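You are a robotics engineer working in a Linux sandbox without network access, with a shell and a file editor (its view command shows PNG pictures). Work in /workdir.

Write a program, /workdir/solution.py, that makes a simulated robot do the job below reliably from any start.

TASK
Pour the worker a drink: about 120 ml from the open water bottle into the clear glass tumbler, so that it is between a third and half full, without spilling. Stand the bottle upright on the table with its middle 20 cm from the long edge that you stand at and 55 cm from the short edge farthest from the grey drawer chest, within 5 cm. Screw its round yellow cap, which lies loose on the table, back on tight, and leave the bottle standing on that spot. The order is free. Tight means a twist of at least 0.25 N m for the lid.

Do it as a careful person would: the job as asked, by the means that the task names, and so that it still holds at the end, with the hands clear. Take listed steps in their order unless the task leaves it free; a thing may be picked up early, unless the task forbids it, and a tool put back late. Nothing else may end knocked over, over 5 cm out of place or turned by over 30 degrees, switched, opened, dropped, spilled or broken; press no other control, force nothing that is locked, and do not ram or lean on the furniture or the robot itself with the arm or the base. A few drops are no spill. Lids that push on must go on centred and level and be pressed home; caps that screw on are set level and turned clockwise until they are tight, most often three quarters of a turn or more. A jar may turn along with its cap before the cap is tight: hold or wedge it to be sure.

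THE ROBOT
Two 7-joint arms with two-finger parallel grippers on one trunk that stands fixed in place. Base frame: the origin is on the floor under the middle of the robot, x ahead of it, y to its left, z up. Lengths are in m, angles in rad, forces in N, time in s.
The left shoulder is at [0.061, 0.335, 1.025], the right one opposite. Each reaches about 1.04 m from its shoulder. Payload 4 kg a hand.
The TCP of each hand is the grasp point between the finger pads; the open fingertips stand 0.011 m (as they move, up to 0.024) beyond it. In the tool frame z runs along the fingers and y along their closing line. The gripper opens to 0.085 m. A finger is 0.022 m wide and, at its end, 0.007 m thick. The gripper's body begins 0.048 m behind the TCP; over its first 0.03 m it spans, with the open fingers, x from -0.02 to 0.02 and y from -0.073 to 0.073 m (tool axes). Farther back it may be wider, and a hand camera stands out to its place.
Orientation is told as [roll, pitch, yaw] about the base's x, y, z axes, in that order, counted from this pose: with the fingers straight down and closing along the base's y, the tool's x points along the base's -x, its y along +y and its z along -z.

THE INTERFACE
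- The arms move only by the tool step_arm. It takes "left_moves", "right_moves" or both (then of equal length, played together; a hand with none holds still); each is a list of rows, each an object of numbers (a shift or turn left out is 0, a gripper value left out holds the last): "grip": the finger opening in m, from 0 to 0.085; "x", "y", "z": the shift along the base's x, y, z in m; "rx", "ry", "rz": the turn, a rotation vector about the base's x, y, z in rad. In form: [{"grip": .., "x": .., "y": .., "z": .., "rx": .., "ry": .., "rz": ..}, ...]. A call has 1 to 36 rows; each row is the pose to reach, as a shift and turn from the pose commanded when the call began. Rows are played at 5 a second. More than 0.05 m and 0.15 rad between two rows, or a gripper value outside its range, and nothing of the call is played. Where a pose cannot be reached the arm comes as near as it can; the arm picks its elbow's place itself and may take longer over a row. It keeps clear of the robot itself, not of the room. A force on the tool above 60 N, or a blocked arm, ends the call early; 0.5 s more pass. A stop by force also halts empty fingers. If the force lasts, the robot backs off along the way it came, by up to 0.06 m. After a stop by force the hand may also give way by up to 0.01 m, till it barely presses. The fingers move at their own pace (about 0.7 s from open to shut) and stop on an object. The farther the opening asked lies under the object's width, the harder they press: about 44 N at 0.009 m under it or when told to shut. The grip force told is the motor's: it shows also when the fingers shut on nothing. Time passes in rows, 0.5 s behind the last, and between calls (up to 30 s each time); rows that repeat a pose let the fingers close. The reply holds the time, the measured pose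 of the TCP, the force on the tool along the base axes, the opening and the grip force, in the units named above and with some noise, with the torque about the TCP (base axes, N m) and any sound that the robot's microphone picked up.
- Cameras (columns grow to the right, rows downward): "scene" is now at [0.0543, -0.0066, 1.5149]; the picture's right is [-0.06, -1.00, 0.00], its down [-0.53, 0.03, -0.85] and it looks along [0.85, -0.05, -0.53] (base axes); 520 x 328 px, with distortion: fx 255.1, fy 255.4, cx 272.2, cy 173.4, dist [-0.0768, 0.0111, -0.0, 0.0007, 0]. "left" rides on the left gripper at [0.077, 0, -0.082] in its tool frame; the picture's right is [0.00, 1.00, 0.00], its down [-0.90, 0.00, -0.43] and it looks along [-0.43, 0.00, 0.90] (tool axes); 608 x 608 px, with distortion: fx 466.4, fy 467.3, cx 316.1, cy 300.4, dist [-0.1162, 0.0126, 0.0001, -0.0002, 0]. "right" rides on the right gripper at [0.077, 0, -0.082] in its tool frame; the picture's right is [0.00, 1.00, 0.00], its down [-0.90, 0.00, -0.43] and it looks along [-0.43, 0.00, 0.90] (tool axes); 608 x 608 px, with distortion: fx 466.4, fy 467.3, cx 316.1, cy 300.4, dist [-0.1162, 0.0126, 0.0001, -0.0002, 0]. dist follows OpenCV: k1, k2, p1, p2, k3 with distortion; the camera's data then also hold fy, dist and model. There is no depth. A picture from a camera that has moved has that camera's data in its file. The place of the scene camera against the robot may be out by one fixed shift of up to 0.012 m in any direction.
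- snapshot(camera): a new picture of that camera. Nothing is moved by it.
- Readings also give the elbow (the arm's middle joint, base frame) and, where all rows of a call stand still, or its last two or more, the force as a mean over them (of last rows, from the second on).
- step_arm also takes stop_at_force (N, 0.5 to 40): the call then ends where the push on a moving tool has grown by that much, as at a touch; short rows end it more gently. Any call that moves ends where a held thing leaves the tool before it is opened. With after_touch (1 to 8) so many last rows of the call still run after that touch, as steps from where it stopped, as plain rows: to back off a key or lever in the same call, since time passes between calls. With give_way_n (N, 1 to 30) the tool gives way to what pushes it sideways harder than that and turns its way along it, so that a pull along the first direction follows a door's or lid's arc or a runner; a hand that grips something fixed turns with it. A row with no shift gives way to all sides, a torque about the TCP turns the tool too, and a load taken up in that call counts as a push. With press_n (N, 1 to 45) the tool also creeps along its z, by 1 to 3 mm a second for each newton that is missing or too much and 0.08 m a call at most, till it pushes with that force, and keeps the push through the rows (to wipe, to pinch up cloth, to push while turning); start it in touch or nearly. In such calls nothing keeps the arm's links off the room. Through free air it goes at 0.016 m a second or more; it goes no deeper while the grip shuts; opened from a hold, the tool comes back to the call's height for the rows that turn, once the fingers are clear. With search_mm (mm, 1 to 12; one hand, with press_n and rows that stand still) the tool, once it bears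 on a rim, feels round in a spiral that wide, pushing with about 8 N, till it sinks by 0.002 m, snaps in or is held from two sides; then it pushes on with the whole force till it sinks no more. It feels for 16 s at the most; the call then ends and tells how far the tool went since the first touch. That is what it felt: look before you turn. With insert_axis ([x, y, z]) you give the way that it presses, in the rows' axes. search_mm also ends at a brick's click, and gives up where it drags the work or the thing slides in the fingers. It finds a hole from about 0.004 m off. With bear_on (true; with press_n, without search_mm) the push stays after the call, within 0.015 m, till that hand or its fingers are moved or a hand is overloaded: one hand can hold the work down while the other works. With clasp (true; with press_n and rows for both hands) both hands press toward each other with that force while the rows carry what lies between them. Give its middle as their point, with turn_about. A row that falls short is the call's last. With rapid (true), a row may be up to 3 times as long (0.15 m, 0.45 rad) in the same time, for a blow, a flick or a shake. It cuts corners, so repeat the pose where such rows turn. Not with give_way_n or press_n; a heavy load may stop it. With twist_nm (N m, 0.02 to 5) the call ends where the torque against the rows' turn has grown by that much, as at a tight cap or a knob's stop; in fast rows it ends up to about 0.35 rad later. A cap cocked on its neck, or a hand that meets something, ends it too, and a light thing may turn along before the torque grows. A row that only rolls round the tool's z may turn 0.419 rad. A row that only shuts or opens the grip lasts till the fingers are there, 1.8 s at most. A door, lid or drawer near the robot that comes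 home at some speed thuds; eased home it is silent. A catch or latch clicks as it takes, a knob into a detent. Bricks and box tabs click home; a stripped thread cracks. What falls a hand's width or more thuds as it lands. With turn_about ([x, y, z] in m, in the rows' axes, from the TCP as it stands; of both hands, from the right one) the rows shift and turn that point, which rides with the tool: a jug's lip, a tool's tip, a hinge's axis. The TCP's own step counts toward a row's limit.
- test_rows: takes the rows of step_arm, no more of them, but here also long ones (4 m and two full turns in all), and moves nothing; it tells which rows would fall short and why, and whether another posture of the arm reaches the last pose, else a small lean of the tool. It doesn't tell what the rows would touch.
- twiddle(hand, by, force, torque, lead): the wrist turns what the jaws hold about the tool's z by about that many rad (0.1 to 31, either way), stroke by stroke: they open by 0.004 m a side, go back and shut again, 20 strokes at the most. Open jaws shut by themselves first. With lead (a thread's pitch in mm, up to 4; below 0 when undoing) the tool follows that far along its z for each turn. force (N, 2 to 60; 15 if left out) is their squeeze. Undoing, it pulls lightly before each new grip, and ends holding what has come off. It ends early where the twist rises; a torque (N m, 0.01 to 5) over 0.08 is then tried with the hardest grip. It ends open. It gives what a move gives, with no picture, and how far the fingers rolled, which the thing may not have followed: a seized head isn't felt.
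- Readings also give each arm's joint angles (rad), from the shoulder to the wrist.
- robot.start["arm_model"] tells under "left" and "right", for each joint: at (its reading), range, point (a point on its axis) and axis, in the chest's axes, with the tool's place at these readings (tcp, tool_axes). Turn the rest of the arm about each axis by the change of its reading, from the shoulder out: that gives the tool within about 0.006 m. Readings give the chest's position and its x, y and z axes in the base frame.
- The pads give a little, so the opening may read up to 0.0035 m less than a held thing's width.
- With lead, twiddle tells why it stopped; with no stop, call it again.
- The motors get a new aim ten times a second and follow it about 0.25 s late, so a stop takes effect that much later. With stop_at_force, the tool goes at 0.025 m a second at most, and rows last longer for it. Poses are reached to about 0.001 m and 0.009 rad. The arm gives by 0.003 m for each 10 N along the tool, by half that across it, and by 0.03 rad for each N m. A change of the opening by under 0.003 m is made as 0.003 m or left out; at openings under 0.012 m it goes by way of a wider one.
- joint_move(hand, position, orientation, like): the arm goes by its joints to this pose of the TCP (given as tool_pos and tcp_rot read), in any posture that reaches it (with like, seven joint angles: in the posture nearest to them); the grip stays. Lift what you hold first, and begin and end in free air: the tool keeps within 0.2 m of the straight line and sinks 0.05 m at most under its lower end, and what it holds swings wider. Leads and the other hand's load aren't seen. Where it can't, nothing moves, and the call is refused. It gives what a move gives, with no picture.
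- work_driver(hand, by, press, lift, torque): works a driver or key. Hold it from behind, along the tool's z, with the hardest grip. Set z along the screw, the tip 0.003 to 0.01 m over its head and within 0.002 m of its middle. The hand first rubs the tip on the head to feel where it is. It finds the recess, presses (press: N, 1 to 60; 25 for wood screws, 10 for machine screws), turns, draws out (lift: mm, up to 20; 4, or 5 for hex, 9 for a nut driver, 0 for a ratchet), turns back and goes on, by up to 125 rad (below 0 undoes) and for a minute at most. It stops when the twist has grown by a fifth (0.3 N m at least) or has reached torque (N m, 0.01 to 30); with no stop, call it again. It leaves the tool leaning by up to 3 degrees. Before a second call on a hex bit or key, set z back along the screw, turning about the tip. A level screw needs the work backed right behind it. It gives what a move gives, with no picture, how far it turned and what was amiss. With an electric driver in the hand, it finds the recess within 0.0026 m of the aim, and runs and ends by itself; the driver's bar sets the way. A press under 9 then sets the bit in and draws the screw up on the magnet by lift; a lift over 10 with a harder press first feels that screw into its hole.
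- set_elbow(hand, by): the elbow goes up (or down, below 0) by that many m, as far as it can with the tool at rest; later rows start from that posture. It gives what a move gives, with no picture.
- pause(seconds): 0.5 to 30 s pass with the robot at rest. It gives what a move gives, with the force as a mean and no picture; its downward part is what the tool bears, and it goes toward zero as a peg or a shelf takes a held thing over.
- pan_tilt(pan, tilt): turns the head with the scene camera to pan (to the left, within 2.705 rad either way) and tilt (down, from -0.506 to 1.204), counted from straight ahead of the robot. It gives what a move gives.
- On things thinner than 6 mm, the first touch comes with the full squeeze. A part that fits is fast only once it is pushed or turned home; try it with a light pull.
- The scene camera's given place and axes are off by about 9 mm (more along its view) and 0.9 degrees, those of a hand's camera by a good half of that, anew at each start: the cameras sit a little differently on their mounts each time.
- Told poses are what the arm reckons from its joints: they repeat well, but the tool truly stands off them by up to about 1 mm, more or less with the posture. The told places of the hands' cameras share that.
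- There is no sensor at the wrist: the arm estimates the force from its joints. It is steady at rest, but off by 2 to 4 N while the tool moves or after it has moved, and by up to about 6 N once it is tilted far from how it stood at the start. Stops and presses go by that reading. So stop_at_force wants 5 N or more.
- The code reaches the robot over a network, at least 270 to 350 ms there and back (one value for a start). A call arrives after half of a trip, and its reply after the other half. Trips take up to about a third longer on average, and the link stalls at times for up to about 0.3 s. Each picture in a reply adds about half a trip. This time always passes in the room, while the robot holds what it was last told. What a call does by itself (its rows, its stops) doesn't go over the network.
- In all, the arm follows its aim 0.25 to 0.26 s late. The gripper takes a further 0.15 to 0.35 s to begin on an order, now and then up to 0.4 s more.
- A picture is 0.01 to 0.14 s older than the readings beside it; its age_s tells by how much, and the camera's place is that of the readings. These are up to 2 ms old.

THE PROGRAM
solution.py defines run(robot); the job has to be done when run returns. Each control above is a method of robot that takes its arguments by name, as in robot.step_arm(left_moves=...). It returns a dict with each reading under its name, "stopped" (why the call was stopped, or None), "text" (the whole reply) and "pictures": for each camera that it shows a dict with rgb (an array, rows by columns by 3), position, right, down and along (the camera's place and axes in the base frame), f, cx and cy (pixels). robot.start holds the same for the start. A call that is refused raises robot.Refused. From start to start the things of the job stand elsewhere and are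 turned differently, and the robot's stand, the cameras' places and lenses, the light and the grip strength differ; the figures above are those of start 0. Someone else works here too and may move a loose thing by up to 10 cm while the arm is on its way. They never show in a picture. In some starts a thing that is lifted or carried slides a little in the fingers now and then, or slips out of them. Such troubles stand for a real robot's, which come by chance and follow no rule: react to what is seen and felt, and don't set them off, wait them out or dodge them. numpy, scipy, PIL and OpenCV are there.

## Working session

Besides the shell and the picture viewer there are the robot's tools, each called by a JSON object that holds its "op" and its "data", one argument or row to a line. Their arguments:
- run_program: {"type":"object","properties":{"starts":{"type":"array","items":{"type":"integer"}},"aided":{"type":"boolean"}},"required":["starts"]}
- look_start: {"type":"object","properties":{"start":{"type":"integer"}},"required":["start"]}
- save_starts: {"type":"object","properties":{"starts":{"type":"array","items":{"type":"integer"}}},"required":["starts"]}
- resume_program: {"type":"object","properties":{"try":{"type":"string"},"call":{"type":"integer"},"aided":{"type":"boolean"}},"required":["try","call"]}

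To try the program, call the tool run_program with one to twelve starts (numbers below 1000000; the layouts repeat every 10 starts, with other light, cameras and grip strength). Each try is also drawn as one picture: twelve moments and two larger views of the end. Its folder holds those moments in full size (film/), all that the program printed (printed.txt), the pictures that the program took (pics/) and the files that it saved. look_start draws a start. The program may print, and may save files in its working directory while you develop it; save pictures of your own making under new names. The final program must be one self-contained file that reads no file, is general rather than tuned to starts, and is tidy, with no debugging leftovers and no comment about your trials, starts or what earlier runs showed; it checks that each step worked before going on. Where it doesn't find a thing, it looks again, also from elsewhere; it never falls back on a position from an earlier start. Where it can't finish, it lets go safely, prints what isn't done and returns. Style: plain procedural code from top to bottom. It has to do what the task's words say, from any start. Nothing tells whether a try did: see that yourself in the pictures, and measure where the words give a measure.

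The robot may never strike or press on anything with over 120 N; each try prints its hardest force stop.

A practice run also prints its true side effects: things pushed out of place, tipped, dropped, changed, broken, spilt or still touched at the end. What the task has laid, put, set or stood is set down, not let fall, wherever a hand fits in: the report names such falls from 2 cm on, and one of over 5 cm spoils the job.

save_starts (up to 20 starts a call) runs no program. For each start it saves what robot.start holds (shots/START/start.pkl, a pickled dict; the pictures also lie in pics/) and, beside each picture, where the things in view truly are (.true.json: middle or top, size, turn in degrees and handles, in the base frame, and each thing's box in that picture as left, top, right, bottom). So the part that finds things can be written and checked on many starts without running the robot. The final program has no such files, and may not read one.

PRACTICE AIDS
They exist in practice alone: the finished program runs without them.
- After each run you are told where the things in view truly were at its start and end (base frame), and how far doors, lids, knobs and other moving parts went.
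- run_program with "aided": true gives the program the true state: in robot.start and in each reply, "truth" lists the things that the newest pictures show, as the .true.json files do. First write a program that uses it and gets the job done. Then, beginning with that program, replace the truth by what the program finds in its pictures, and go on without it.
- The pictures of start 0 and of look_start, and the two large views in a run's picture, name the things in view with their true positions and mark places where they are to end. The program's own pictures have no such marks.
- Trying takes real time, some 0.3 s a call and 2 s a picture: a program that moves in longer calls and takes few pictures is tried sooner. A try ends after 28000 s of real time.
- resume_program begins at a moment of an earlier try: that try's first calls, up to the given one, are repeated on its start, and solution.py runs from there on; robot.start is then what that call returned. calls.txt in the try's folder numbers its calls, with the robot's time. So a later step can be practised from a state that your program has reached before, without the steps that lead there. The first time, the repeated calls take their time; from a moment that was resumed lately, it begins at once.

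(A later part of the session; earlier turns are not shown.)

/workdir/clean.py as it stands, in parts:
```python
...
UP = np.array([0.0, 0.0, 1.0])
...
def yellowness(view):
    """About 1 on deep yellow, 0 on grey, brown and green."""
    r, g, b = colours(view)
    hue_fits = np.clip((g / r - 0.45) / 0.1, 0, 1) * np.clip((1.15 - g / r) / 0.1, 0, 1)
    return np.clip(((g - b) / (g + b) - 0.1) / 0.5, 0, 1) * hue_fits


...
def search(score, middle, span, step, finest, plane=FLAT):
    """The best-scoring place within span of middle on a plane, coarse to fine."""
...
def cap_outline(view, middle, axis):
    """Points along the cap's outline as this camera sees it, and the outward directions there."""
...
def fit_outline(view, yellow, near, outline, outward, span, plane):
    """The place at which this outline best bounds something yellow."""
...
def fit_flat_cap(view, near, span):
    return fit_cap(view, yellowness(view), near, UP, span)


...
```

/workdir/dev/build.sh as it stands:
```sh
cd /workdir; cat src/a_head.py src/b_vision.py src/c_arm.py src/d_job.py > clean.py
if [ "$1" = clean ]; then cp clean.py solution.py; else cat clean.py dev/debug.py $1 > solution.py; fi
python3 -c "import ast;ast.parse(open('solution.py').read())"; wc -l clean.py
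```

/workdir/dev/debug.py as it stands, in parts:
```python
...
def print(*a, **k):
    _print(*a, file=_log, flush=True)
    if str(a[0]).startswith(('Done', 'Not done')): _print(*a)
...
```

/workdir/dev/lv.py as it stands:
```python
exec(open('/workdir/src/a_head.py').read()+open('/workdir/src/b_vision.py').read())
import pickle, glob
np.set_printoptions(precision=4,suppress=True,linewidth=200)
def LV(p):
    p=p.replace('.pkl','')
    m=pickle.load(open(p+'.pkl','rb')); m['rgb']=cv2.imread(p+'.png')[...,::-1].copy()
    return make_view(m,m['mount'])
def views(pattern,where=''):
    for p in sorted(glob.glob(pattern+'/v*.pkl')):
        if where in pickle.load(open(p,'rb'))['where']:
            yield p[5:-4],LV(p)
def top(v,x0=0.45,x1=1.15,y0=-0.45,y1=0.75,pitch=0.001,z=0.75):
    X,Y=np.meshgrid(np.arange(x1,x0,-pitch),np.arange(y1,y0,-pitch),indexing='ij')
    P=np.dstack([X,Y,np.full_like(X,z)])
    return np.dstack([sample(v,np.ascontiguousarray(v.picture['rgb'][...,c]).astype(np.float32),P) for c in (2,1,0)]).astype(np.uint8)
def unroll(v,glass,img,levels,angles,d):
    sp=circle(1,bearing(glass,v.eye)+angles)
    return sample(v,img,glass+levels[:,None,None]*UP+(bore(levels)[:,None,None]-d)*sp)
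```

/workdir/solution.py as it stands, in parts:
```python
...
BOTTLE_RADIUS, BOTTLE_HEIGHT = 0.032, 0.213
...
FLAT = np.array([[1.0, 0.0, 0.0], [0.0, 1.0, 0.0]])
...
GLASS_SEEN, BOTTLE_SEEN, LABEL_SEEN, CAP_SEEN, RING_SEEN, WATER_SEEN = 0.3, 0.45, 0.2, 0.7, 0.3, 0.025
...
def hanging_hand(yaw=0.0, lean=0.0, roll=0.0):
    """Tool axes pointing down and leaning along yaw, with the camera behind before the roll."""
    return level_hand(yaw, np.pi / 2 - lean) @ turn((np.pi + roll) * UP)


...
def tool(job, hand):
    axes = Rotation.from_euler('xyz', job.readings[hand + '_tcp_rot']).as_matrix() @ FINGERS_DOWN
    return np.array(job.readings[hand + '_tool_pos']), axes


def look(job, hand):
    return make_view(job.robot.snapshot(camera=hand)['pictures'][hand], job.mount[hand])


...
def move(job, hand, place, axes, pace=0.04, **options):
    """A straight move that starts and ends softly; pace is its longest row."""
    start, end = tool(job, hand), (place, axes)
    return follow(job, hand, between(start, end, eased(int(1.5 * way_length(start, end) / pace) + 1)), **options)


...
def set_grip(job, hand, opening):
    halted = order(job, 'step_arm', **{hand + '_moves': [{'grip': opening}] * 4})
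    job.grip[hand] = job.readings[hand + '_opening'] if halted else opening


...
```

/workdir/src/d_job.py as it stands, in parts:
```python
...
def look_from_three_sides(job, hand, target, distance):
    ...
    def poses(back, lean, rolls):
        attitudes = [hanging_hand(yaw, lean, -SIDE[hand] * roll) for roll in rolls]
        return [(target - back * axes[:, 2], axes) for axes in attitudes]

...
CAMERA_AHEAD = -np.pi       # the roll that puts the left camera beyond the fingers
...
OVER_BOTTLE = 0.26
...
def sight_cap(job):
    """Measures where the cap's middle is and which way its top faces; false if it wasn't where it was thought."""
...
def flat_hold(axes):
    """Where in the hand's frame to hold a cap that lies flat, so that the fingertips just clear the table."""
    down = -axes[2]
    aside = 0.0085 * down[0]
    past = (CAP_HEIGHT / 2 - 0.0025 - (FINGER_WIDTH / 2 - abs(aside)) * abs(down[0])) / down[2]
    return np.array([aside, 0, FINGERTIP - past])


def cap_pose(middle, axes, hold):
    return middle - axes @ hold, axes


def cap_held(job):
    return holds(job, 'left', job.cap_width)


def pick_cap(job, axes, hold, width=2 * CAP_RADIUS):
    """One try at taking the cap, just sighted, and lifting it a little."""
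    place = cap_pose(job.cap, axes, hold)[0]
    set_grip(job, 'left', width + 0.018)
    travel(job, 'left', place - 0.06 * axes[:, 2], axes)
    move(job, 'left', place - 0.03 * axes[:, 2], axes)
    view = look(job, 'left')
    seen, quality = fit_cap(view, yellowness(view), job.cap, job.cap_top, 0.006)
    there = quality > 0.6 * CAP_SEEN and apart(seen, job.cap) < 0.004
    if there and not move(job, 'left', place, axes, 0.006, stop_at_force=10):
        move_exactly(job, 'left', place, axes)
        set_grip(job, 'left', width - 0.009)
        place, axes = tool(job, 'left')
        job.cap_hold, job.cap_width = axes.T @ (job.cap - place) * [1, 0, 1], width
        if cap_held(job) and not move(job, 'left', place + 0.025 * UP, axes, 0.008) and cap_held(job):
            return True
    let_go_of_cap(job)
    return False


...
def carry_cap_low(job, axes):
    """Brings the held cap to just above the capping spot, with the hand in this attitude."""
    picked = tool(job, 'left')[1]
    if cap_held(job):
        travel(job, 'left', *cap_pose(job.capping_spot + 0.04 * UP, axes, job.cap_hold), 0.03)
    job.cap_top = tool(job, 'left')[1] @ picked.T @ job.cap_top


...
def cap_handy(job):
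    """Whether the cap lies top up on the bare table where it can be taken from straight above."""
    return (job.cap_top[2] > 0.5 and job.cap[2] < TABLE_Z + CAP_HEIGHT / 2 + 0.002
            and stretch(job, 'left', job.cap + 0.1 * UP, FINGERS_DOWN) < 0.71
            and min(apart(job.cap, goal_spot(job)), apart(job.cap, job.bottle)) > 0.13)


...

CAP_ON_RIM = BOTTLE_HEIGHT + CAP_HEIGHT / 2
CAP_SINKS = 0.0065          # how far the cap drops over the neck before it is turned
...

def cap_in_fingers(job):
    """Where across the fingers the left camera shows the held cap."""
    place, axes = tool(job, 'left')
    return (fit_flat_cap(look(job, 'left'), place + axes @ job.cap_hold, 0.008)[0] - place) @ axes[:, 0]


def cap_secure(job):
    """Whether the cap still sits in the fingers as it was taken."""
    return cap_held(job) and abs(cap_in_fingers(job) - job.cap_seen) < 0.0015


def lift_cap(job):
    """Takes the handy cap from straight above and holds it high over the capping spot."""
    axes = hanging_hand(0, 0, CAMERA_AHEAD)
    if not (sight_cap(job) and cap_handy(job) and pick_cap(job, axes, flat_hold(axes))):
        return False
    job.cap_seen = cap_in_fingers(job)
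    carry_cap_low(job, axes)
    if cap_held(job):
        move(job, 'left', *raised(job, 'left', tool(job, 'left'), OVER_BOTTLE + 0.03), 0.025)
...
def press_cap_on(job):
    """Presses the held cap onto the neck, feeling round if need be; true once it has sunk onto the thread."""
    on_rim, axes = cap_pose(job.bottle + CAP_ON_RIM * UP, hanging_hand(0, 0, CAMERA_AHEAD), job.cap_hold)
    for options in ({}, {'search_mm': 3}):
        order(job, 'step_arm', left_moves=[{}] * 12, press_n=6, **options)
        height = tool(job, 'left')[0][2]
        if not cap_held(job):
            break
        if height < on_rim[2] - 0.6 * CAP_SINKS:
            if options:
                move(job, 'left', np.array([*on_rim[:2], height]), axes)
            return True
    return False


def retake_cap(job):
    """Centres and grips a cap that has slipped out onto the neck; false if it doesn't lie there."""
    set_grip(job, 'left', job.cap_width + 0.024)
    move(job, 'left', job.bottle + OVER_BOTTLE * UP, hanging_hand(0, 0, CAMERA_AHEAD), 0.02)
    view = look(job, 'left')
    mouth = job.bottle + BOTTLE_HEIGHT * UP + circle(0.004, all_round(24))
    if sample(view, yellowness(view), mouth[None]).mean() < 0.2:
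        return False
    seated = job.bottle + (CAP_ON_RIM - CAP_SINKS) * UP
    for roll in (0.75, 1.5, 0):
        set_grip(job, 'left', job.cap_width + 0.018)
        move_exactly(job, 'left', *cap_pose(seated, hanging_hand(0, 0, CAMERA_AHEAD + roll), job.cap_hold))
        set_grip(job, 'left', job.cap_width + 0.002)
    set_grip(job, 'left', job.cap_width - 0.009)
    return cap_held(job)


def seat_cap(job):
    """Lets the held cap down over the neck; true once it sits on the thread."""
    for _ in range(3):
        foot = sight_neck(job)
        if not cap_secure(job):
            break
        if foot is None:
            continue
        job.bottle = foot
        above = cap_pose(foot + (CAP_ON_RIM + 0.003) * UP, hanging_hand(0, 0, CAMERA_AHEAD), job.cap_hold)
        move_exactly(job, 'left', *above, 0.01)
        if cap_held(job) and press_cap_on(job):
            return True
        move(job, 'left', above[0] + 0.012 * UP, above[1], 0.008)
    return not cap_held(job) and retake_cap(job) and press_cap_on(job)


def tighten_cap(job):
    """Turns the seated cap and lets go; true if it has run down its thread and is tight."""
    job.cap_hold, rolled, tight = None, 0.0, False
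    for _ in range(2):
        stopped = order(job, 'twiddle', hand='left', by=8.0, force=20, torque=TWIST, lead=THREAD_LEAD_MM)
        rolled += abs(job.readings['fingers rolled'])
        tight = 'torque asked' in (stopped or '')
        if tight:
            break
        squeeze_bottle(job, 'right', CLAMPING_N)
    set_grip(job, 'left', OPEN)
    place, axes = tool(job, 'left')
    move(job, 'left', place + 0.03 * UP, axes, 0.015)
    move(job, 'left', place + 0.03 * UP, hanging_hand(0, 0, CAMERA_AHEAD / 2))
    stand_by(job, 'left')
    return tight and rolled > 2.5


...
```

View /tmp/a.png

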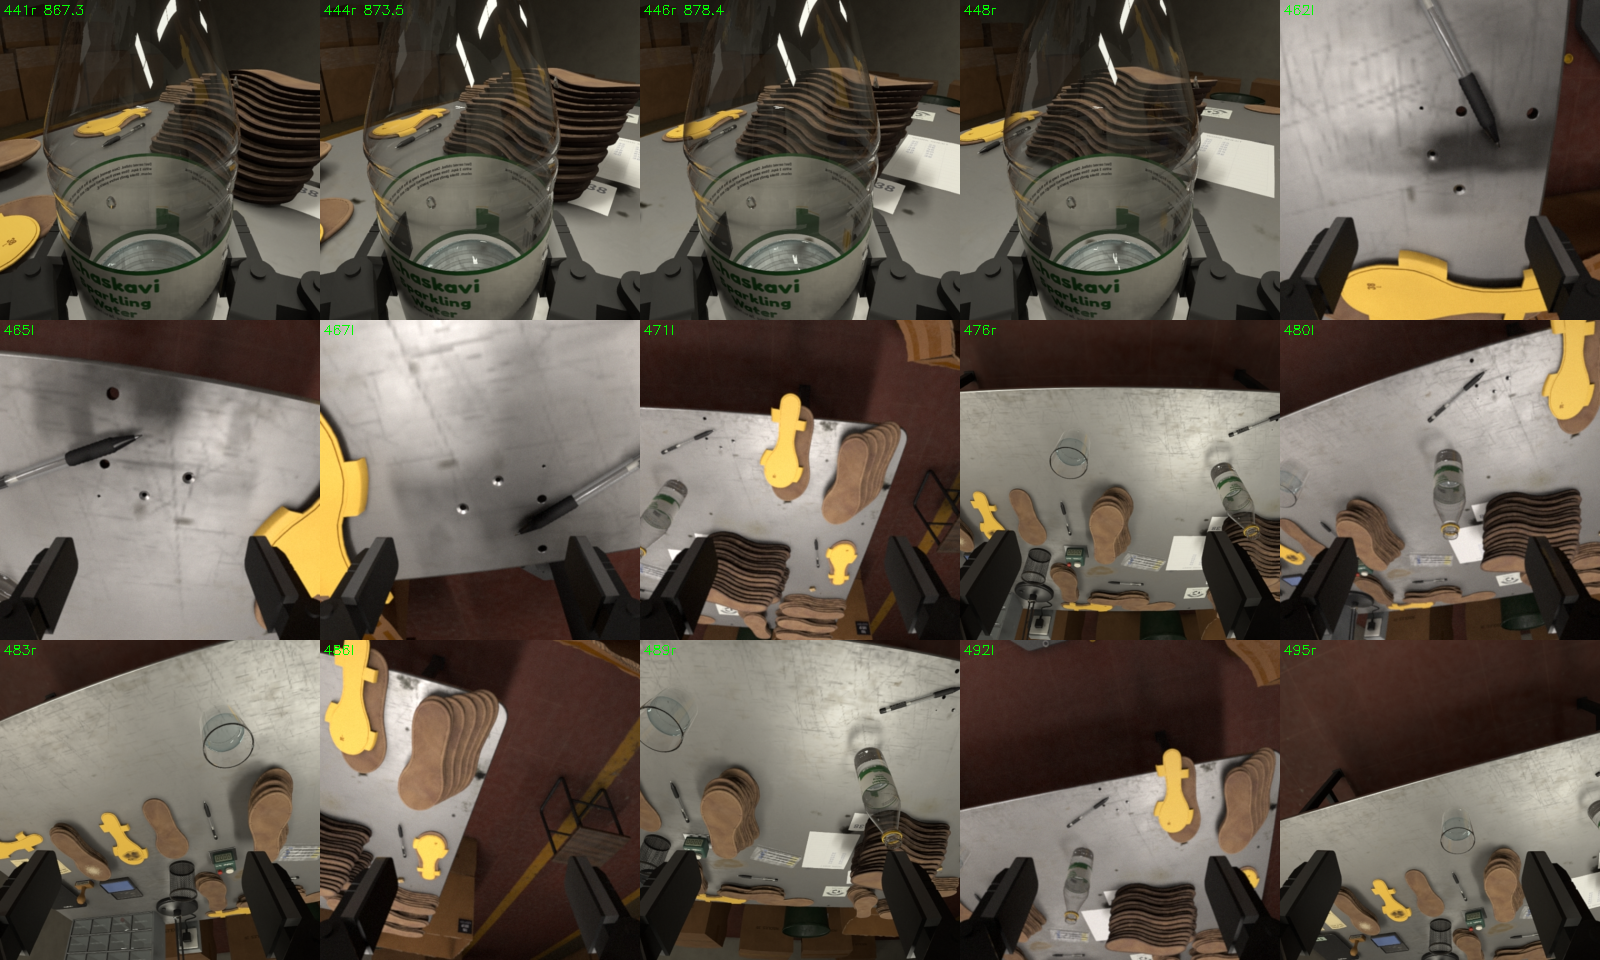

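```bash
cd /workdir && cat dev/debug.py | head -70; python3 - <<'E'
import glob,re,numpy as np
for run in sorted(glob.glob('runs/01[5-9]*')+glob.glob('runs/02[01]*')):
    try: L=open(run+'/log.txt').read().split('\n')
    except: continue
    p=None; prev=None
    for l in L:
        m=re.match(r' +[\d.]+ l (\S+) +p(\[.*?\]) .* o([\d.]+) g([\d.]+)',l)
        if m: p=np.array(eval(m.group(2))); o=float(m.group(3)); g=float(m.group(4))
        if l.startswith('LOOK') and ' left ' in l and ('cap_in_fingers' in l or 'sight_neck' in l or 'cap_secure' in l):
            m=re.search(r"\('l', (\[.*?\]), (\d+), (-?[\d.]+)",l)
            if not m: continue
            d=(np.array(eval(m.group(1)))-p)*1000
            if 'cap_secure' not in l and 'sight_neck' not in l: prev=d; continue
            if prev is not None and (np.abs(d-prev)[2]>1.6 or abs(np.hypot(*d[:2])-np.hypot(*prev[:2]))>2.0 or int(m.group(2))>2): print(run[5:],l.split()[1],l.split()[3][-28:],prev.round(1),d.round(1),'tilt',m.group(2),o,g)
E
```

```text
_log = open('log.txt', 'w')
_print = print
def print(*a, **k):
    _print(*a, file=_log, flush=True)
    if str(a[0]).startswith(('Done', 'Not done')): _print(*a)
import pickle as _pk, sys as _sys, time as _time
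np.set_printoptions(precision=4, suppress=True, linewidth=200)
_D = {'n': 0, 'job': None, 'truth': {}}
def _stack():
    f = _sys._getframe(2); names = []
    while f and f.f_code.co_name != 'run':
        if not f.f_code.co_name.startswith(('_', '<')) and f.f_code.co_name not in ('follow', 'order'): names.append(f.f_code.co_name)
        f = f.f_back
    return '/'.join(names[::-1])
_order = order
def order(job, control, **a):
    _D['job'] = job
    s = _order(job, control, **a); r = job.readings
    h = a.get('hand') or ('left' if 'left_moves' in a else 'right')
    extra = [l for l in r['text'].split('\n') if not l.startswith(('left', 'right', 'chest', 'head', 'time'))]
    print('  %6.1f %s %s %s p%s F%s T%s o%.4f g%.1f q%s %s %s' % (r['time'], h[0], _stack(), {k: v for k, v in a.items() if k in ('press_n', 'search_mm', 'by')} or '', r[h + '_tool_pos'], r[h + '_wrist_force'], r[h + '_wrist_torque'][2], r[h + '_opening'], r[h + '_grip_force'], np.round(r[h + '_joint angles'], 1).tolist(), 'STOP ' + s if s else '', extra or ''))
    return s
def look(job, hand):
    r = job.robot.snapshot(camera=hand); p = r['pictures'][hand]
    _D['n'] += 1
    tr = {t['name']: t for t in r.get('truth', []) if t['name'] in ('water bottle', 'tumbler', 'lid')}
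    _D['truth'].update(tr)
    meta = {k: v for k, v in p.items() if k != 'rgb'}
    meta.update(hand=hand, where=_stack(), truth=tr, mount=job.mount[hand].copy(), tools={h: tool(job, h) for h in ('left', 'right')}, time=job.readings['time'],
                state={k: getattr(job, k) for k in ('glass', 'bottle', 'cap', 'hold', 'cap_hold', 'tilt', 'poured', 'corner', 'inward', 'cap_top')})
    _pk.dump(meta, open('v%03d.pkl' % _D['n'], 'wb')); cv2.imwrite('v%03d.png' % _D['n'], np.ascontiguousarray(p['rgb'][..., ::-1]))
    print('LOOK v%03d %s %s tilt %.1f' % (_D['n'], hand, meta['where'], np.degrees(job.tilt)), [(k[0], t['centre'], t['tilt'], t['yaw']) for k, t in tr.items()])
    return make_view(p, job.mount[hand])
def _wrap(name):
    f = globals()[name]
    def _g(*a, **k):
        t = _time.time(); r = f(*a, **k)
        if name == 'find_glass' and 'gauge' in _stack(): return r
        if name == 'find_caps': print('    = find_caps', sorted(r, key=lambda f: -f[1])[:2]); return r
        if name == 'gauge': print('    = gauge', r[1], (a[0].mount[a[1]] * 1000).round(1), '%.2fs' % (_time.time() - t)); return r
        print('    =', name, r, ('mount', a[0].mount[a[1]] * 1000) if name == 'calibrate' else '', '%.2fs' % (_time.time() - t) if _time.time() - t > 0.5 else '')
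        return r
    globals()[name] = _g
for _n in ('gauge', 'find_front_edge', 'find_left_edge', 'find_glass', 'find_bottle', 'find_label_top', 'find_caps', 'find_ring', 'find_level', 'calibrate', 'choose_capping_spot', 'sight_mouth', 'cap_in_fingers', 'triangulate', 'hollowness', 'tighten_cap', 'seat_cap', 'retake_cap'):
    _wrap(_n)


def _note(name):
    f = globals()[name]
    def _g(job, *a, **k):
        r = f(job, *a, **k)
        print('#', name, r, 'cap', job.cap, 'top', job.cap_top, 'hold', job.cap_hold)
        return r
    globals()[name] = _g
for _n in ('sight_cap', 'pick_cap', 'bring_cap', 'tip_cap_over', 'lift_cap', 'move_bottle_aside'):
    _note(_n)
018_start8 v084 ap/cap_secure/cap_in_fingers [  0.4  -0.6 -20.5] [  0.6   0.  -13.7] tilt 1 0.0314 41.7
019_start24 v082 p_bottle/seat_cap/sight_neck [ -0.6   0.3 -19.5] [  0.2   0.2 -17. ] tilt 1 0.0313 30.9
019_start24 v083 ap/cap_secure/cap_in_fingers [ -0.6   0.3 -19.5] [  0.2   0.2 -17. ] tilt 1 0.0313 30.9
019_start27 v084 ap/cap_secure/cap_in_fingers [ -1.4   0.  -20.7] [ -1.7   0.3 -19. ] tilt 0 0.0311 38.4
019_start27 v091 p_bottle/seat_cap/sight_neck [ -1.4   0.  -20.7] [ -0.3   1.8 -16.2] tilt 1 0.0311 38.1
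019_start27 v092 p_bottle/seat_cap/sight_neck [ -1.4   0.  -20.7] [ -1.8   0.2 -16.6] tilt 1 0.0311 37.8
019_start27 v093 ap/cap_secure/cap_in_fingers [ -1.4   0.  -20.7] [ -1.8   0.2 -15.6] tilt 1 0.0311 37.8
019_start27 v111 ap/cap_secure/cap_in_fingers [ -1.6   0.2 -19.9] [ -1.4  -0.3 -16.2] tilt 0 0.0311 37.8
019_start30 v073 p_bottle/seat_cap/sight_neck [ -1.1   0.6 -19. ] [ -0.4  -0.3 -15.5] tilt 1 0.0312 31.8
019_start30 v074 ap/cap_secure/cap_in_fingers [ -1.1   0.6 -19. ] [ -0.4  -0.3 -14.5] tilt 1 0.0312 31.8
019_start30 v093 ap/cap_secure/cap_in_fingers [ -0.2  -0.4 -16.7] [ -1.1  -0.6 -14.4] tilt 1 0.0312 32.7
020_start0 v087 at_cap/sight_neck/sight_neck [  0.3   0.1 -20.2] [ -0.1   0.8 -18.4] tilt 0 0.0311 32.8
020_start16 v113 at_cap/sight_neck/sight_neck [ -0.5   1.3 -20. ] [ -0.3   1.4 -17.8] tilt 0 0.0313 29.1
020_start16 v157 at_cap/sight_neck/sight_neck [ -1.2   1.3 -20.1] [ -0.6   1.5 -18.2] tilt 0 0.0316 30.9
020_start16 v158 ap/cap_secure/cap_in_fingers [ -1.2   1.3 -20.1] [ -0.6   1.5 -18.2] tilt 0 0.0316 30.9
021_start41 v104 at_cap/sight_neck/sight_neck [  0.8  -0.4 -20.2] [  1.1   0.2 -18.1] tilt 0 0.0312 33.2
```

```bash
cd /workdir && cat > dev/slide.py <<'E'
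exec(open('dev/lv.py').read())
rows=[]
for run in sorted(glob.glob('runs/01[89]*')+glob.glob('runs/02[01]*')):
    ref=None
    for n,v in views(run,'cap_in_fingers'):
        m=v.picture; place,axes=m['tools']['left']; hold=m['state']['cap_hold']
        if 'lid' not in m['truth']: continue
        true=axes.T@(np.array(m['truth']['lid']['centre'])-place)
        y=yellowness(v)
        if 'cap_secure' not in m['where']:
            mid,q=fit_flat_cap(v,place+axes@hold,0.008); ref=axes.T@(mid-place); tref=true; mount0=m['mount']
            near=place+axes@ref
            xz0=axes.T@(fit_outline(v,y,near,*cap_outline(v,near,UP),0.01,axes.T[::2])[0]-place)
            continue
        near=place+axes@ref
        a,qa=fit_outline(v,y,near,*cap_outline(v,near,UP),0.012,axes.T[:2])
        b,qb=fit_outline(v,y,near,*cap_outline(v,near,UP),0.012,axes.T[1:])
        c,qc=fit_outline(v,y,near,*cap_outline(v,near,UP),0.012,axes.T[::2])
        f=lambda p,r=ref:((axes.T@(p-place)-r)*1000).round(1)
        t=((true-tref)*1000).round(1)
        rows.append((n,t,f(a)[0],qa,f(b)[2],qb,f(c,xz0)[::2],qc,q))
for r in rows:
    if abs(r[1][2])>1.5 or abs(r[4])>1.2: print(r[0],'true',r[1][::2],'x %.1f q%.2f | z %.1f q%.2f | xz'%r[2:6],r[6],'q%.2f q0 %.2f'%r[7:9])
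e=np.array([r[4]-r[1][2] for r in rows]); print(len(rows),'z err',e.mean(),e.std(),np.abs(e).max())
e=np.array([r[6]-r[1][::2] for r in rows]); print('xz err',e.mean(0),e.std(0),np.abs(e).max(0))
print('min q',min(r[5] for r in rows))
E
python3 dev/slide.py
```

```text
018_start10/v086 true [-0.  -0.5] x -1.5 q0.78 | z -1.3 q0.82 | xz [ 0.7 -2.2] q0.84 q0 0.88
018_start8/v084 true [ 0.3 -6.8] x -8.7 q0.60 | z -6.8 q0.85 | xz [ 0.9 -8. ] q0.87 q0 0.90
019_start24/v083 true [ 0.9 -2.5] x -2.9 q0.66 | z -2.8 q0.83 | xz [ 2.  -5.2] q0.85 q0 0.94
019_start27/v084 true [-0.3 -1.7] x -0.6 q0.84 | z -1.0 q0.87 | xz [ 1.7 -3.1] q0.86 q0 0.84
019_start27/v093 true [-0.5 -5.1] x -4.1 q0.88 | z -5.2 q0.89 | xz [ 0.5 -5.8] q0.87 q0 0.84
019_start27/v111 true [ 0.1 -3.7] x -2.6 q0.88 | z -3.6 q0.88 | xz [ 0.2 -3.8] q0.85 q0 0.84
019_start30/v074 true [ 0.5 -4.5] x -7.1 q0.60 | z -5.2 q0.87 | xz [ 0.8 -6.3] q0.91 q0 0.91
019_start30/v093 true [-1.  -2.3] x -5.0 q0.57 | z -4.6 q0.64 | xz [ 2.2 -5.7] q0.80 q0 0.71
019_start41/v070 true [-1.   0.1] x -1.0 q0.85 | z -1.8 q0.88 | xz [ 0.3 -2.1] q0.88 q0 0.91
020_start16/v158 true [ 0.6 -1.9] x -0.7 q0.89 | z -0.7 q0.88 | xz [ 1.3 -2.6] q0.86 q0 0.86
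63 z err -0.40158730158730166 0.76542177676539 2.3
xz err [ 0.8746 -1.6143] [0.8727 1.0447] [3.2 4.4]
min q 0.641193687915802
```

```bash
cd /workdir && grep -h "press_n" runs/019*/log.txt runs/021*/log.txt | sed -E 's/.*(\{[^}]*\}) p\[[^,]*,[^,]*, ([0-9.]+)\] F\[[^,]*,[^,]*, ([-0-9.]+)\].*/\1 \2 \3/' | tr '\n' ';'; echo; python3 - <<'E'
import glob,re,numpy as np
for run in sorted(glob.glob('runs/01[5-9]*')+glob.glob('runs/02[01]*')):
    try: L=open(run+'/log.txt').read().split('\n')
    except: continue
    pend=None; po=None
    for l in L:
        m=re.match(r' +([\d.]+) l (\S+) +p(\[.*?\]) .* o([\d.]+) g([\d.]+)',l)
        if m:
            p=np.array(eval(m.group(3))); o=float(m.group(4))
            if po and 0.029<po<0.033 and o<0.028 and 'cap' in m.group(2) and 'set_grip' not in m.group(2): pend=(m.group(1),m.group(2)[-40:],p)
            po=o
        if pend and l.startswith('LOOK'):
            m=re.search(r"\('l', (\[.*?\]), (\d+), (-?[\d.]+)",l)
            if m: print(run[5:],pend[0],pend[1],pend[2].round(3),'->',(np.array(eval(m.group(1)))-pend[2])[:2].round(3),m.group(2)); pend=None
E
grep -h "choose_capping_spot\|find_left_edge" runs/019*/log.txt | cut -c1-70 | paste - - | head -12
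```

```text
{'press_n': 6} 0.9825 6.1;{'press_n': 6} 0.9827 5.6;{'press_n': 6} 0.9832 5.7;{'press_n': 6} 0.9798 5.9;{'press_n': 6} 0.9894 5.4;{'press_n': 6, 'search_mm': 3} 0.983 0.4;{'press_n': 6} 0.9854 6.1;{'press_n': 6} 0.9823 6.0;{'press_n': 6} 0.9821 6.8;{'press_n': 6} 0.9885 5.9;{'press_n': 6, 'search_mm': 3} 0.9825 0.3;{'press_n': 6} 0.9828 5.9;{'press_n': 6} 0.983 5.7;{'press_n': 6} 0.9821 5.0;{'press_n': 6} 0.9832 7.2;{'press_n': 6} 0.988 4.6;{'press_n': 6, 'search_mm': 3} 0.9817 -1.3;{'press_n': 6} 0.9824 6.3;{'press_n': 6} 0.9826 5.6;
018_start10 327.6 cap_bottle/lift_cap/move [0.684 0.263 0.932] -> [ 0.03  -0.018] 0
018_start8 341.0 cap_bottle/lift_cap/move [0.681 0.255 1.041] -> [-0.007 -0.004] 0
019_start27 320.1 cap_bottle/lift_cap/move [0.677 0.206 1.009] -> [-0.027 -0.045] 0
019_start27 723.7 cap_bottle/lift_cap/move [0.676 0.206 1.04 ] -> [-0.073 -0.018] 180
019_start27 776.0 _cap/bring_cap/carry_cap_low/travel/move [0.678 0.206 0.811] -> [0.002 0.001] 180
019_start27 978.0 cap_bottle/lift_cap/move [0.678 0.206 1.04 ] -> [-0.006  0.002] 180
019_start27 1142.1 tle/fetch_cap/tip_cap_over/pick_cap/move [0.659 0.212 0.8  ] -> [0.009 0.002] 0
019_start36 51.5 _cap/bring_cap/carry_cap_low/travel/move [0.687 0.304 0.811] -> [ 0.017 -0.008] 0
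020_start16 54.9 _cap/bring_cap/carry_cap_low/travel/move [0.685 0.295 0.81 ] -> [ 0.03  -0.001] 0
021_start29 48.1 _cap/bring_cap/carry_cap_low/travel/move [0.679 0.314 0.81 ] -> [ 0.022 -0.022] 0
021_start29 324.1 ottle/lift_cap/carry_cap_low/travel/move [0.679 0.314 0.81 ] -> [ 0.023 -0.01 ] 0
021_start41 330.3 cap_bottle/lift_cap/move [0.68  0.284 0.847] -> [-0.009  0.   ] 90
    = find_left_edge [0.5041 0.6438 0.75  ]  	    = choose_capping_spot [0.6841 0.2738 0.75  ]  
    = find_left_edge [0.553  0.6526 0.75  ]  	    = choose_capping_spot [0.683  0.2526 0.75  ]  0.54s
    = find_left_edge [0.5976 0.6482 0.75  ]  	    = choose_capping_spot [0.686 0.249 0.75 ]  0.65s
    = find_left_edge [0.5054 0.5978 0.75  ]  	    = choose_capping_spot [0.677  0.2063 0.75  ]  
    = find_left_edge [0.5462 0.6465 0.75  ]  	    = choose_capping_spot [0.6797 0.2476 0.75  ]  
    = find_left_edge [0.5043 0.6933 0.75  ]  	    = choose_capping_spot [0.6793 0.3133 0.75  ]  
    = find_left_edge [0.5954 0.6443 0.75  ]  	    = choose_capping_spot [0.6819 0.2335 0.75  ]  0.60s
    = find_left_edge [0.5468 0.6515 0.75  ]  	    = choose_capping_spot [0.6803 0.2527 0.75  ]  
    = find_left_edge [0.5464 0.6426 0.75  ]  	    = choose_capping_spot [0.6764 0.2426 0.75  ]  0.51s
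    = find_left_edge [0.5527 0.7042 0.75  ]  	    = choose_capping_spot [0.6877 0.3042 0.75  ]  
    = find_left_edge [0.4952 0.6528 0.75  ]  	    = choose_capping_spot [0.6802 0.2828 0.75  ]  
    = find_left_edge [0.5625 0.6535 0.75  ]  	    = choose_capping_spot [0.6789 0.2424 0.75  ]  
```

```bash
cd /workdir && mkdir -p keep && cp solution.py keep/sol_022.py && python3 - <<'E'
p='src/d_job.py'; s=open(p).read()
def rep(a,b):
    global s
    assert s.count(a)==1,a; s=s.replace(a,b)
rep('''def cap_in_fingers(job):
    """Where across the fingers the left camera shows the held cap."""
    place, axes = tool(job, 'left')
    return (fit_flat_cap(look(job, 'left'), place + axes @ job.cap_hold, 0.008)[0] - place) @ axes[:, 0]


def cap_secure(job):
    """Whether the cap still sits in the fingers as it was taken."""
    return cap_held(job) and abs(cap_in_fingers(job) - job.cap_seen) < 0.0015


def lift_cap(job):
    """Takes the handy cap from straight above and holds it high over the capping spot."""
    axes = hanging_hand(0, 0, CAMERA_AHEAD)
    if not (sight_cap(job) and cap_handy(job) and pick_cap(job, axes, flat_hold(axes))):
        return False
    job.cap_seen = cap_in_fingers(job)
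    carry_cap_low(job, axes)
''','''def cap_in_fingers(job, expected, plane):
    """Where in its own frame the left hand sees the held cap, searching in this plane, and how well."""
    place, axes = tool(job, 'left')
    view, near = look(job, 'left'), place + axes @ expected
    middle, quality = fit_outline(view, yellowness(view), near, *cap_outline(view, near, UP), 0.01, plane)
    return axes.T @ (middle - place), quality


def cap_secure(job):
    """Whether the cap still sits well in the fingers; takes note of a slide along them."""
    if not cap_held(job):
        return False
    seen, quality = cap_in_fingers(job, job.cap_seen, tool(job, 'left')[1].T[1:])
    slide = (seen - job.cap_seen) * UP
    if abs(slide[2]) > 0.002:
        job.cap_hold, job.cap_seen = job.cap_hold + slide, job.cap_seen + slide
    return quality > 0.6 * CAP_SEEN and 0.009 < job.cap_hold[2] < 0.025


def lift_cap(job):
    """Takes the handy cap from straight above and holds it high over the capping spot."""
    if not (sight_cap(job) and cap_handy(job) and pick_cap(job, CAPPING_AXES, flat_hold(CAPPING_AXES))):
        return False
    job.cap_seen = cap_in_fingers(job, job.cap_hold, FLAT)[0]
    carry_cap_low(job, CAPPING_AXES)
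''')
rep('''CAP_ON_RIM = BOTTLE_HEIGHT''','''CAPPING_AXES = hanging_hand(0, 0, CAMERA_AHEAD)
CAP_ON_RIM = BOTTLE_HEIGHT''')
rep("cap_pose(job.bottle + CAP_ON_RIM * UP, hanging_hand(0, 0, CAMERA_AHEAD), job.cap_hold)","cap_pose(job.bottle + CAP_ON_RIM * UP, CAPPING_AXES, job.cap_hold)")
rep("job.bottle + OVER_BOTTLE * UP, hanging_hand(0, 0, CAMERA_AHEAD), 0.02)","job.bottle + OVER_BOTTLE * UP, CAPPING_AXES, 0.02)")
rep("(CAP_ON_RIM + 0.003) * UP, hanging_hand(0, 0, CAMERA_AHEAD), job.cap_hold)","(CAP_ON_RIM + 0.003) * UP, CAPPING_AXES, job.cap_hold)")
rep('''def retake_cap(job):''','''def seated_pose(job, roll=0.0):
    """The left hand's pose for the usual hold on a cap that sits on the thread."""
    axes = hanging_hand(0, 0, CAMERA_AHEAD + roll)
    return cap_pose(job.bottle + (CAP_ON_RIM - CAP_SINKS) * UP, axes, flat_hold(axes))


def retake_cap(job):''')
rep('''    seated = job.bottle + (CAP_ON_RIM - CAP_SINKS) * UP
    for roll''','''    for roll''')
rep("*cap_pose(seated, hanging_hand(0, 0, CAMERA_AHEAD + roll), job.cap_hold))","*seated_pose(job, roll))")
rep('''    set_grip(job, 'left', job.cap_width - 0.009)
    return cap_held(job)
''','''    set_grip(job, 'left', job.cap_width - 0.009)
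    job.cap_hold = flat_hold(CAPPING_AXES)
    return cap_held(job)
''')
rep('''    job.cap_hold, rolled, tight = None, 0.0, False
''','''    place, axes = tool(job, 'left')
    slid = seated_pose(job)[0][2] - place[2]
    if abs(slid) > 0.003:
        set_grip(job, 'left', job.cap_width + 0.006)
        move(job, 'left', place + slid * UP, axes)
    job.cap_hold, rolled, tight = None, 0.0, False
''')
open(p,'w').write(s)
E
sed -n '/capping$/,/the job$/p' src/d_job.py | head -150; sh dev/build.sh
```

```text
# ---------------------------------------------------------------- capping

CAPPING_AXES = hanging_hand(0, 0, CAMERA_AHEAD)
CAP_ON_RIM = BOTTLE_HEIGHT + CAP_HEIGHT / 2
CAP_SINKS = 0.0065          # how far the cap drops over the neck before it is turned
THREAD_LEAD_MM = 3.0


def cap_in_fingers(job, expected, plane):
    """Where in its own frame the left hand sees the held cap, searching in this plane, and how well."""
    place, axes = tool(job, 'left')
    view, near = look(job, 'left'), place + axes @ expected
    middle, quality = fit_outline(view, yellowness(view), near, *cap_outline(view, near, UP), 0.01, plane)
    return axes.T @ (middle - place), quality


def cap_secure(job):
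    """Whether the cap still sits well in the fingers; takes note of a slide along them."""
    if not cap_held(job):
        return False
    seen, quality = cap_in_fingers(job, job.cap_seen, tool(job, 'left')[1].T[1:])
    slide = (seen - job.cap_seen) * UP
    if abs(slide[2]) > 0.002:
        job.cap_hold, job.cap_seen = job.cap_hold + slide, job.cap_seen + slide
    return quality > 0.6 * CAP_SEEN and 0.009 < job.cap_hold[2] < 0.025


def lift_cap(job):
    """Takes the handy cap from straight above and holds it high over the capping spot."""
    if not (sight_cap(job) and cap_handy(job) and pick_cap(job, CAPPING_AXES, flat_hold(CAPPING_AXES))):
        return False
    job.cap_seen = cap_in_fingers(job, job.cap_hold, FLAT)[0]
    carry_cap_low(job, CAPPING_AXES)
    if cap_held(job):
        move(job, 'left', *raised(job, 'left', tool(job, 'left'), OVER_BOTTLE + 0.03), 0.025)
    return cap_secure(job)


def sight_neck(job):
    """The place of the bottle's foot, from its neck as seen past the held cap."""
    near = job.bottle + RING_HEIGHT * UP
    sightings = []
    for roll in (CAMERA_AHEAD + 1.5, CAMERA_AHEAD):
        axes = hanging_hand(0, 0, roll)
        if move(job, 'left', on_table(near) + OVER_BOTTLE * UP, axes):
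            return None
        view = look(job, 'left')
        arc = bearing(near, view.eye) + np.linspace(-1.8, 1.8, 61)
        near, quality = find_ring(view, near, 0.012, FLAT, arc)
        if quality < RING_SEEN:
            return None
        sightings.append((view, near))
    place = calibrate(job, 'left', sightings)
    return None if place is None else on_table(place)


def press_cap_on(job):
    """Presses the held cap onto the neck, feeling round if need be; true once it has sunk onto the thread."""
    on_rim, axes = cap_pose(job.bottle + CAP_ON_RIM * UP, CAPPING_AXES, job.cap_hold)
    for options in ({}, {'search_mm': 3}):
        order(job, 'step_arm', left_moves=[{}] * 12, press_n=6, **options)
        height = tool(job, 'left')[0][2]
        if not cap_held(job):
            break
        if height < on_rim[2] - 0.6 * CAP_SINKS:
            if options:
                move(job, 'left', np.array([*on_rim[:2], height]), axes)
            return True
    return False


def seated_pose(job, roll=0.0):
    """The left hand's pose for the usual hold on a cap that sits on the thread."""
    axes = hanging_hand(0, 0, CAMERA_AHEAD + roll)
    return cap_pose(job.bottle + (CAP_ON_RIM - CAP_SINKS) * UP, axes, flat_hold(axes))


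def retake_cap(job):
    """Centres and grips a cap that has slipped out onto the neck; false if it doesn't lie there."""
    set_grip(job, 'left', job.cap_width + 0.024)
    move(job, 'left', job.bottle + OVER_BOTTLE * UP, CAPPING_AXES, 0.02)
    view = look(job, 'left')
    mouth = job.bottle + BOTTLE_HEIGHT * UP + circle(0.004, all_round(24))
    if sample(view, yellowness(view), mouth[None]).mean() < 0.2:
        return False
    for roll in (0.75, 1.5, 0):
        set_grip(job, 'left', job.cap_width + 0.018)
        move_exactly(job, 'left', *seated_pose(job, roll))
        set_grip(job, 'left', job.cap_width + 0.002)
    set_grip(job, 'left', job.cap_width - 0.009)
    job.cap_hold = flat_hold(CAPPING_AXES)
    return cap_held(job)


def seat_cap(job):
    """Lets the held cap down over the neck; true once it sits on the thread."""
    for _ in range(3):
        foot = sight_neck(job)
        if not cap_secure(job):
            break
        if foot is None:
            continue
        job.bottle = foot
        above = cap_pose(foot + (CAP_ON_RIM + 0.003) * UP, CAPPING_AXES, job.cap_hold)
        move_exactly(job, 'left', *above, 0.01)
        if cap_held(job) and press_cap_on(job):
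            return True
        move(job, 'left', above[0] + 0.012 * UP, above[1], 0.008)
    return not cap_held(job) and retake_cap(job) and press_cap_on(job)


def tighten_cap(job):
    """Turns the seated cap and lets go; true if it has run down its thread and is tight."""
    place, axes = tool(job, 'left')
    slid = seated_pose(job)[0][2] - place[2]
    if abs(slid) > 0.003:
        set_grip(job, 'left', job.cap_width + 0.006)
        move(job, 'left', place + slid * UP, axes)
    job.cap_hold, rolled, tight = None, 0.0, False
    for _ in range(2):
        stopped = order(job, 'twiddle', hand='left', by=8.0, force=20, torque=TWIST, lead=THREAD_LEAD_MM)
        rolled += abs(job.readings['fingers rolled'])
        tight = 'torque asked' in (stopped or '')
        if tight:
            break
        squeeze_bottle(job, 'right', CLAMPING_N)
    set_grip(job, 'left', OPEN)
    place, axes = tool(job, 'left')
    move(job, 'left', place + 0.03 * UP, axes, 0.015)
    move(job, 'left', place + 0.03 * UP, hanging_hand(0, 0, CAMERA_AHEAD / 2))
    stand_by(job, 'left')
    return tight and rolled > 2.5


def cap_bottle(job):
    """The right hand holds the bottle on the table while the left one screws the cap on."""
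    leave_bottle(job, 'left')
    take_posture(job, 'left', 'hanging')
    for _ in range(12):
        grasp_bottle(job, 'right')
        parked = job.bottle
        if lift_cap(job):
            carry_bottle(job, 'right', job.capping_spot)
            if cap_held(job):
                stand_bottle(job)
                if seat_cap(job):
                    if not tighten_cap(job):
                        raise Unable('the cap did not come tight')
                    return
                move(job, 'left', *raised(job, 'left', tool(job, 'left'), OVER_BOTTLE + 0.03), 0.025)
1431 clean.py
```

{"op": "run_program", "data": {
  "starts": [104,24,30,27,8],
  "aided": true
}}

```text
start 104: the program ran to its end; ended at 534 s after 292 calls; force stops 0; side effects: none; picture: runs/023_start104/film.png
truly, at the start (base frame, m): water bottle middle [0.82, -0.01, 0.856], turned -90.0 degrees; tumbler middle [0.729, -0.269, 0.796], turned 18.0 degrees; table marking spot top [0.85, 0.23, 0.75], turned -90.0 degrees
truly, at the end (base frame, m): water bottle middle [0.81, 0.095, 0.856], turned -76.0 degrees; tumbler middle [0.729, -0.269, 0.796], turned 18.0 degrees; table marking spot top [0.85, 0.23, 0.75], turned -90.0 degrees; lid middle [0.81, 0.095, 0.96], turned -12.0 degrees; left marking template middle [0.665, 0.375, 0.759], turned -5.0 degrees; left insole middle [0.701, 0.397, 0.755], turned -3.0 degrees; pen middle [0.674, 0.158, 0.755], turned -63.0 degrees
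Done: about 120 ml poured, the cap is tight and the bottle is on its spot.

start 24: the program ran to its end; ended at 449 s after 244 calls; force stops 0; side effects: none; picture: runs/023_start24/film.png
truly, at the start (base frame, m): water bottle middle [0.82, -0.01, 0.856], turned -90.0 degrees; tumbler middle [0.729, -0.269, 0.796], turned 18.0 degrees; table marking spot top [0.85, 0.23, 0.75], turned -90.0 degrees
truly, at the end (base frame, m): water bottle middle [0.801, 0.101, 0.856], turned -104.0 degrees; tumbler middle [0.729, -0.269, 0.796], turned 18.0 degrees; table marking spot top [0.85, 0.23, 0.75], turned -90.0 degrees; lid middle [0.801, 0.101, 0.96], turned -20.0 degrees; left marking template middle [0.665, 0.375, 0.759], turned -5.0 degrees; left insole middle [0.701, 0.397, 0.755], turned -3.0 degrees; pen middle [0.674, 0.158, 0.755], turned -63.0 degrees
Done: about 126 ml poured, the cap is tight and the bottle is on its spot.

start 30: the program ran to its end; ended at 516 s after 289 calls; force stops 0; side effects: none; picture: runs/023_start30/film.png
truly, at the start (base frame, m): water bottle middle [0.803, -0.036, 0.856], turned 128.0 degrees; tumbler middle [0.714, -0.185, 0.796], turned -122.0 degrees; table marking spot top [0.85, 0.23, 0.75], turned -90.0 degrees; pen middle [0.674, 0.158, 0.755], turned -63.0 degrees
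truly, at the end (base frame, m): water bottle middle [0.792, 0.095, 0.856], turned 136.0 degrees; tumbler middle [0.714, -0.185, 0.796], turned -122.0 degrees; table marking spot top [0.85, 0.23, 0.75], turned -90.0 degrees; lid middle [0.792, 0.095, 0.96], turned -25.0 degrees; left marking template middle [0.665, 0.375, 0.759], turned -5.0 degrees; left insole middle [0.701, 0.397, 0.755], turned -3.0 degrees; pen middle [0.674, 0.158, 0.755], turned -63.0 degrees
Done: about 120 ml poured, the cap is tight and the bottle is on its spot.

start 27: the program ran to its end; ended at 442 s after 246 calls; force stops 0; side effects: none; picture: runs/023_start27/film.png
truly, at the start (base frame, m): water bottle middle [0.701, -0.13, 0.856], turned 117.0 degrees; tumbler middle [0.613, -0.33, 0.796], turned -71.0 degrees; table marking spot top [0.75, 0.18, 0.75], turned -90.0 degrees
truly, at the end (base frame, m): water bottle middle [0.7, 0.048, 0.856], turned 135.0 degrees; tumbler middle [0.613, -0.33, 0.796], turned -71.0 degrees; table marking spot top [0.75, 0.18, 0.75], turned -90.0 degrees; lid middle [0.7, 0.048, 0.96], turned -4.0 degrees; left marking template middle [0.565, 0.325, 0.759], turned -5.0 degrees; left insole middle [0.601, 0.347, 0.755], turned -3.0 degrees; left insole middle [0.643, 0.471, 0.791], turned 0.0 degrees; left insole middle [0.637, 0.473, 0.785], turned 0.0 degrees; left insole middle [0.636, 0.489, 0.78], turned -2.0 degrees; left insole middle [0.629, 0.504, 0.774], turned -4.0 degrees; marked left insole middle [0.889, -0.253, 0.818], turned 177.0 degrees; marked left insole middle [0.895, -0.256, 0.824], turned 176.0 degrees; marked left insole middle [0.882, -0.246, 0.805], turned -179.0 degrees; left insole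 middle [0.623, 0.516, 0.767], turned -6.0 degrees; marked left insole middle [0.895, -0.251, 0.812], turned 177.0 degrees; left insole middle [0.619, 0.527, 0.761], turned -6.0 degrees
Done: about 117 ml poured, the cap is tight and the bottle is on its spot.

start 8: the program ran to its end; ended at 509 s after 278 calls; force stops 0; side effects: none; picture: runs/023_start8/film.png
truly, at the start (base frame, m): water bottle middle [0.755, -0.097, 0.856], turned 81.0 degrees; tumbler middle [0.69, -0.19, 0.796], turned -90.0 degrees; table marking spot top [0.8, 0.23, 0.75], turned -90.0 degrees; pen middle [0.624, 0.158, 0.755], turned -63.0 degrees
truly, at the end (base frame, m): water bottle middle [0.75, 0.103, 0.856], turned 165.0 degrees; tumbler middle [0.69, -0.19, 0.796], turned -90.0 degrees; table marking spot top [0.8, 0.23, 0.75], turned -90.0 degrees; lid middle [0.75, 0.103, 0.96], turned -10.0 degrees; left marking template middle [0.615, 0.375, 0.759], turned -5.0 degrees; left insole middle [0.651, 0.397, 0.755], turned -3.0 degrees; pen middle [0.624, 0.158, 0.755], turned -63.0 degrees; left insole middle [0.693, 0.521, 0.791], turned 0.0 degrees; left insole middle [0.687, 0.523, 0.785], turned 0.0 degrees
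Done: about 117 ml poured, the cap is tight and the bottle is on its spot.
```

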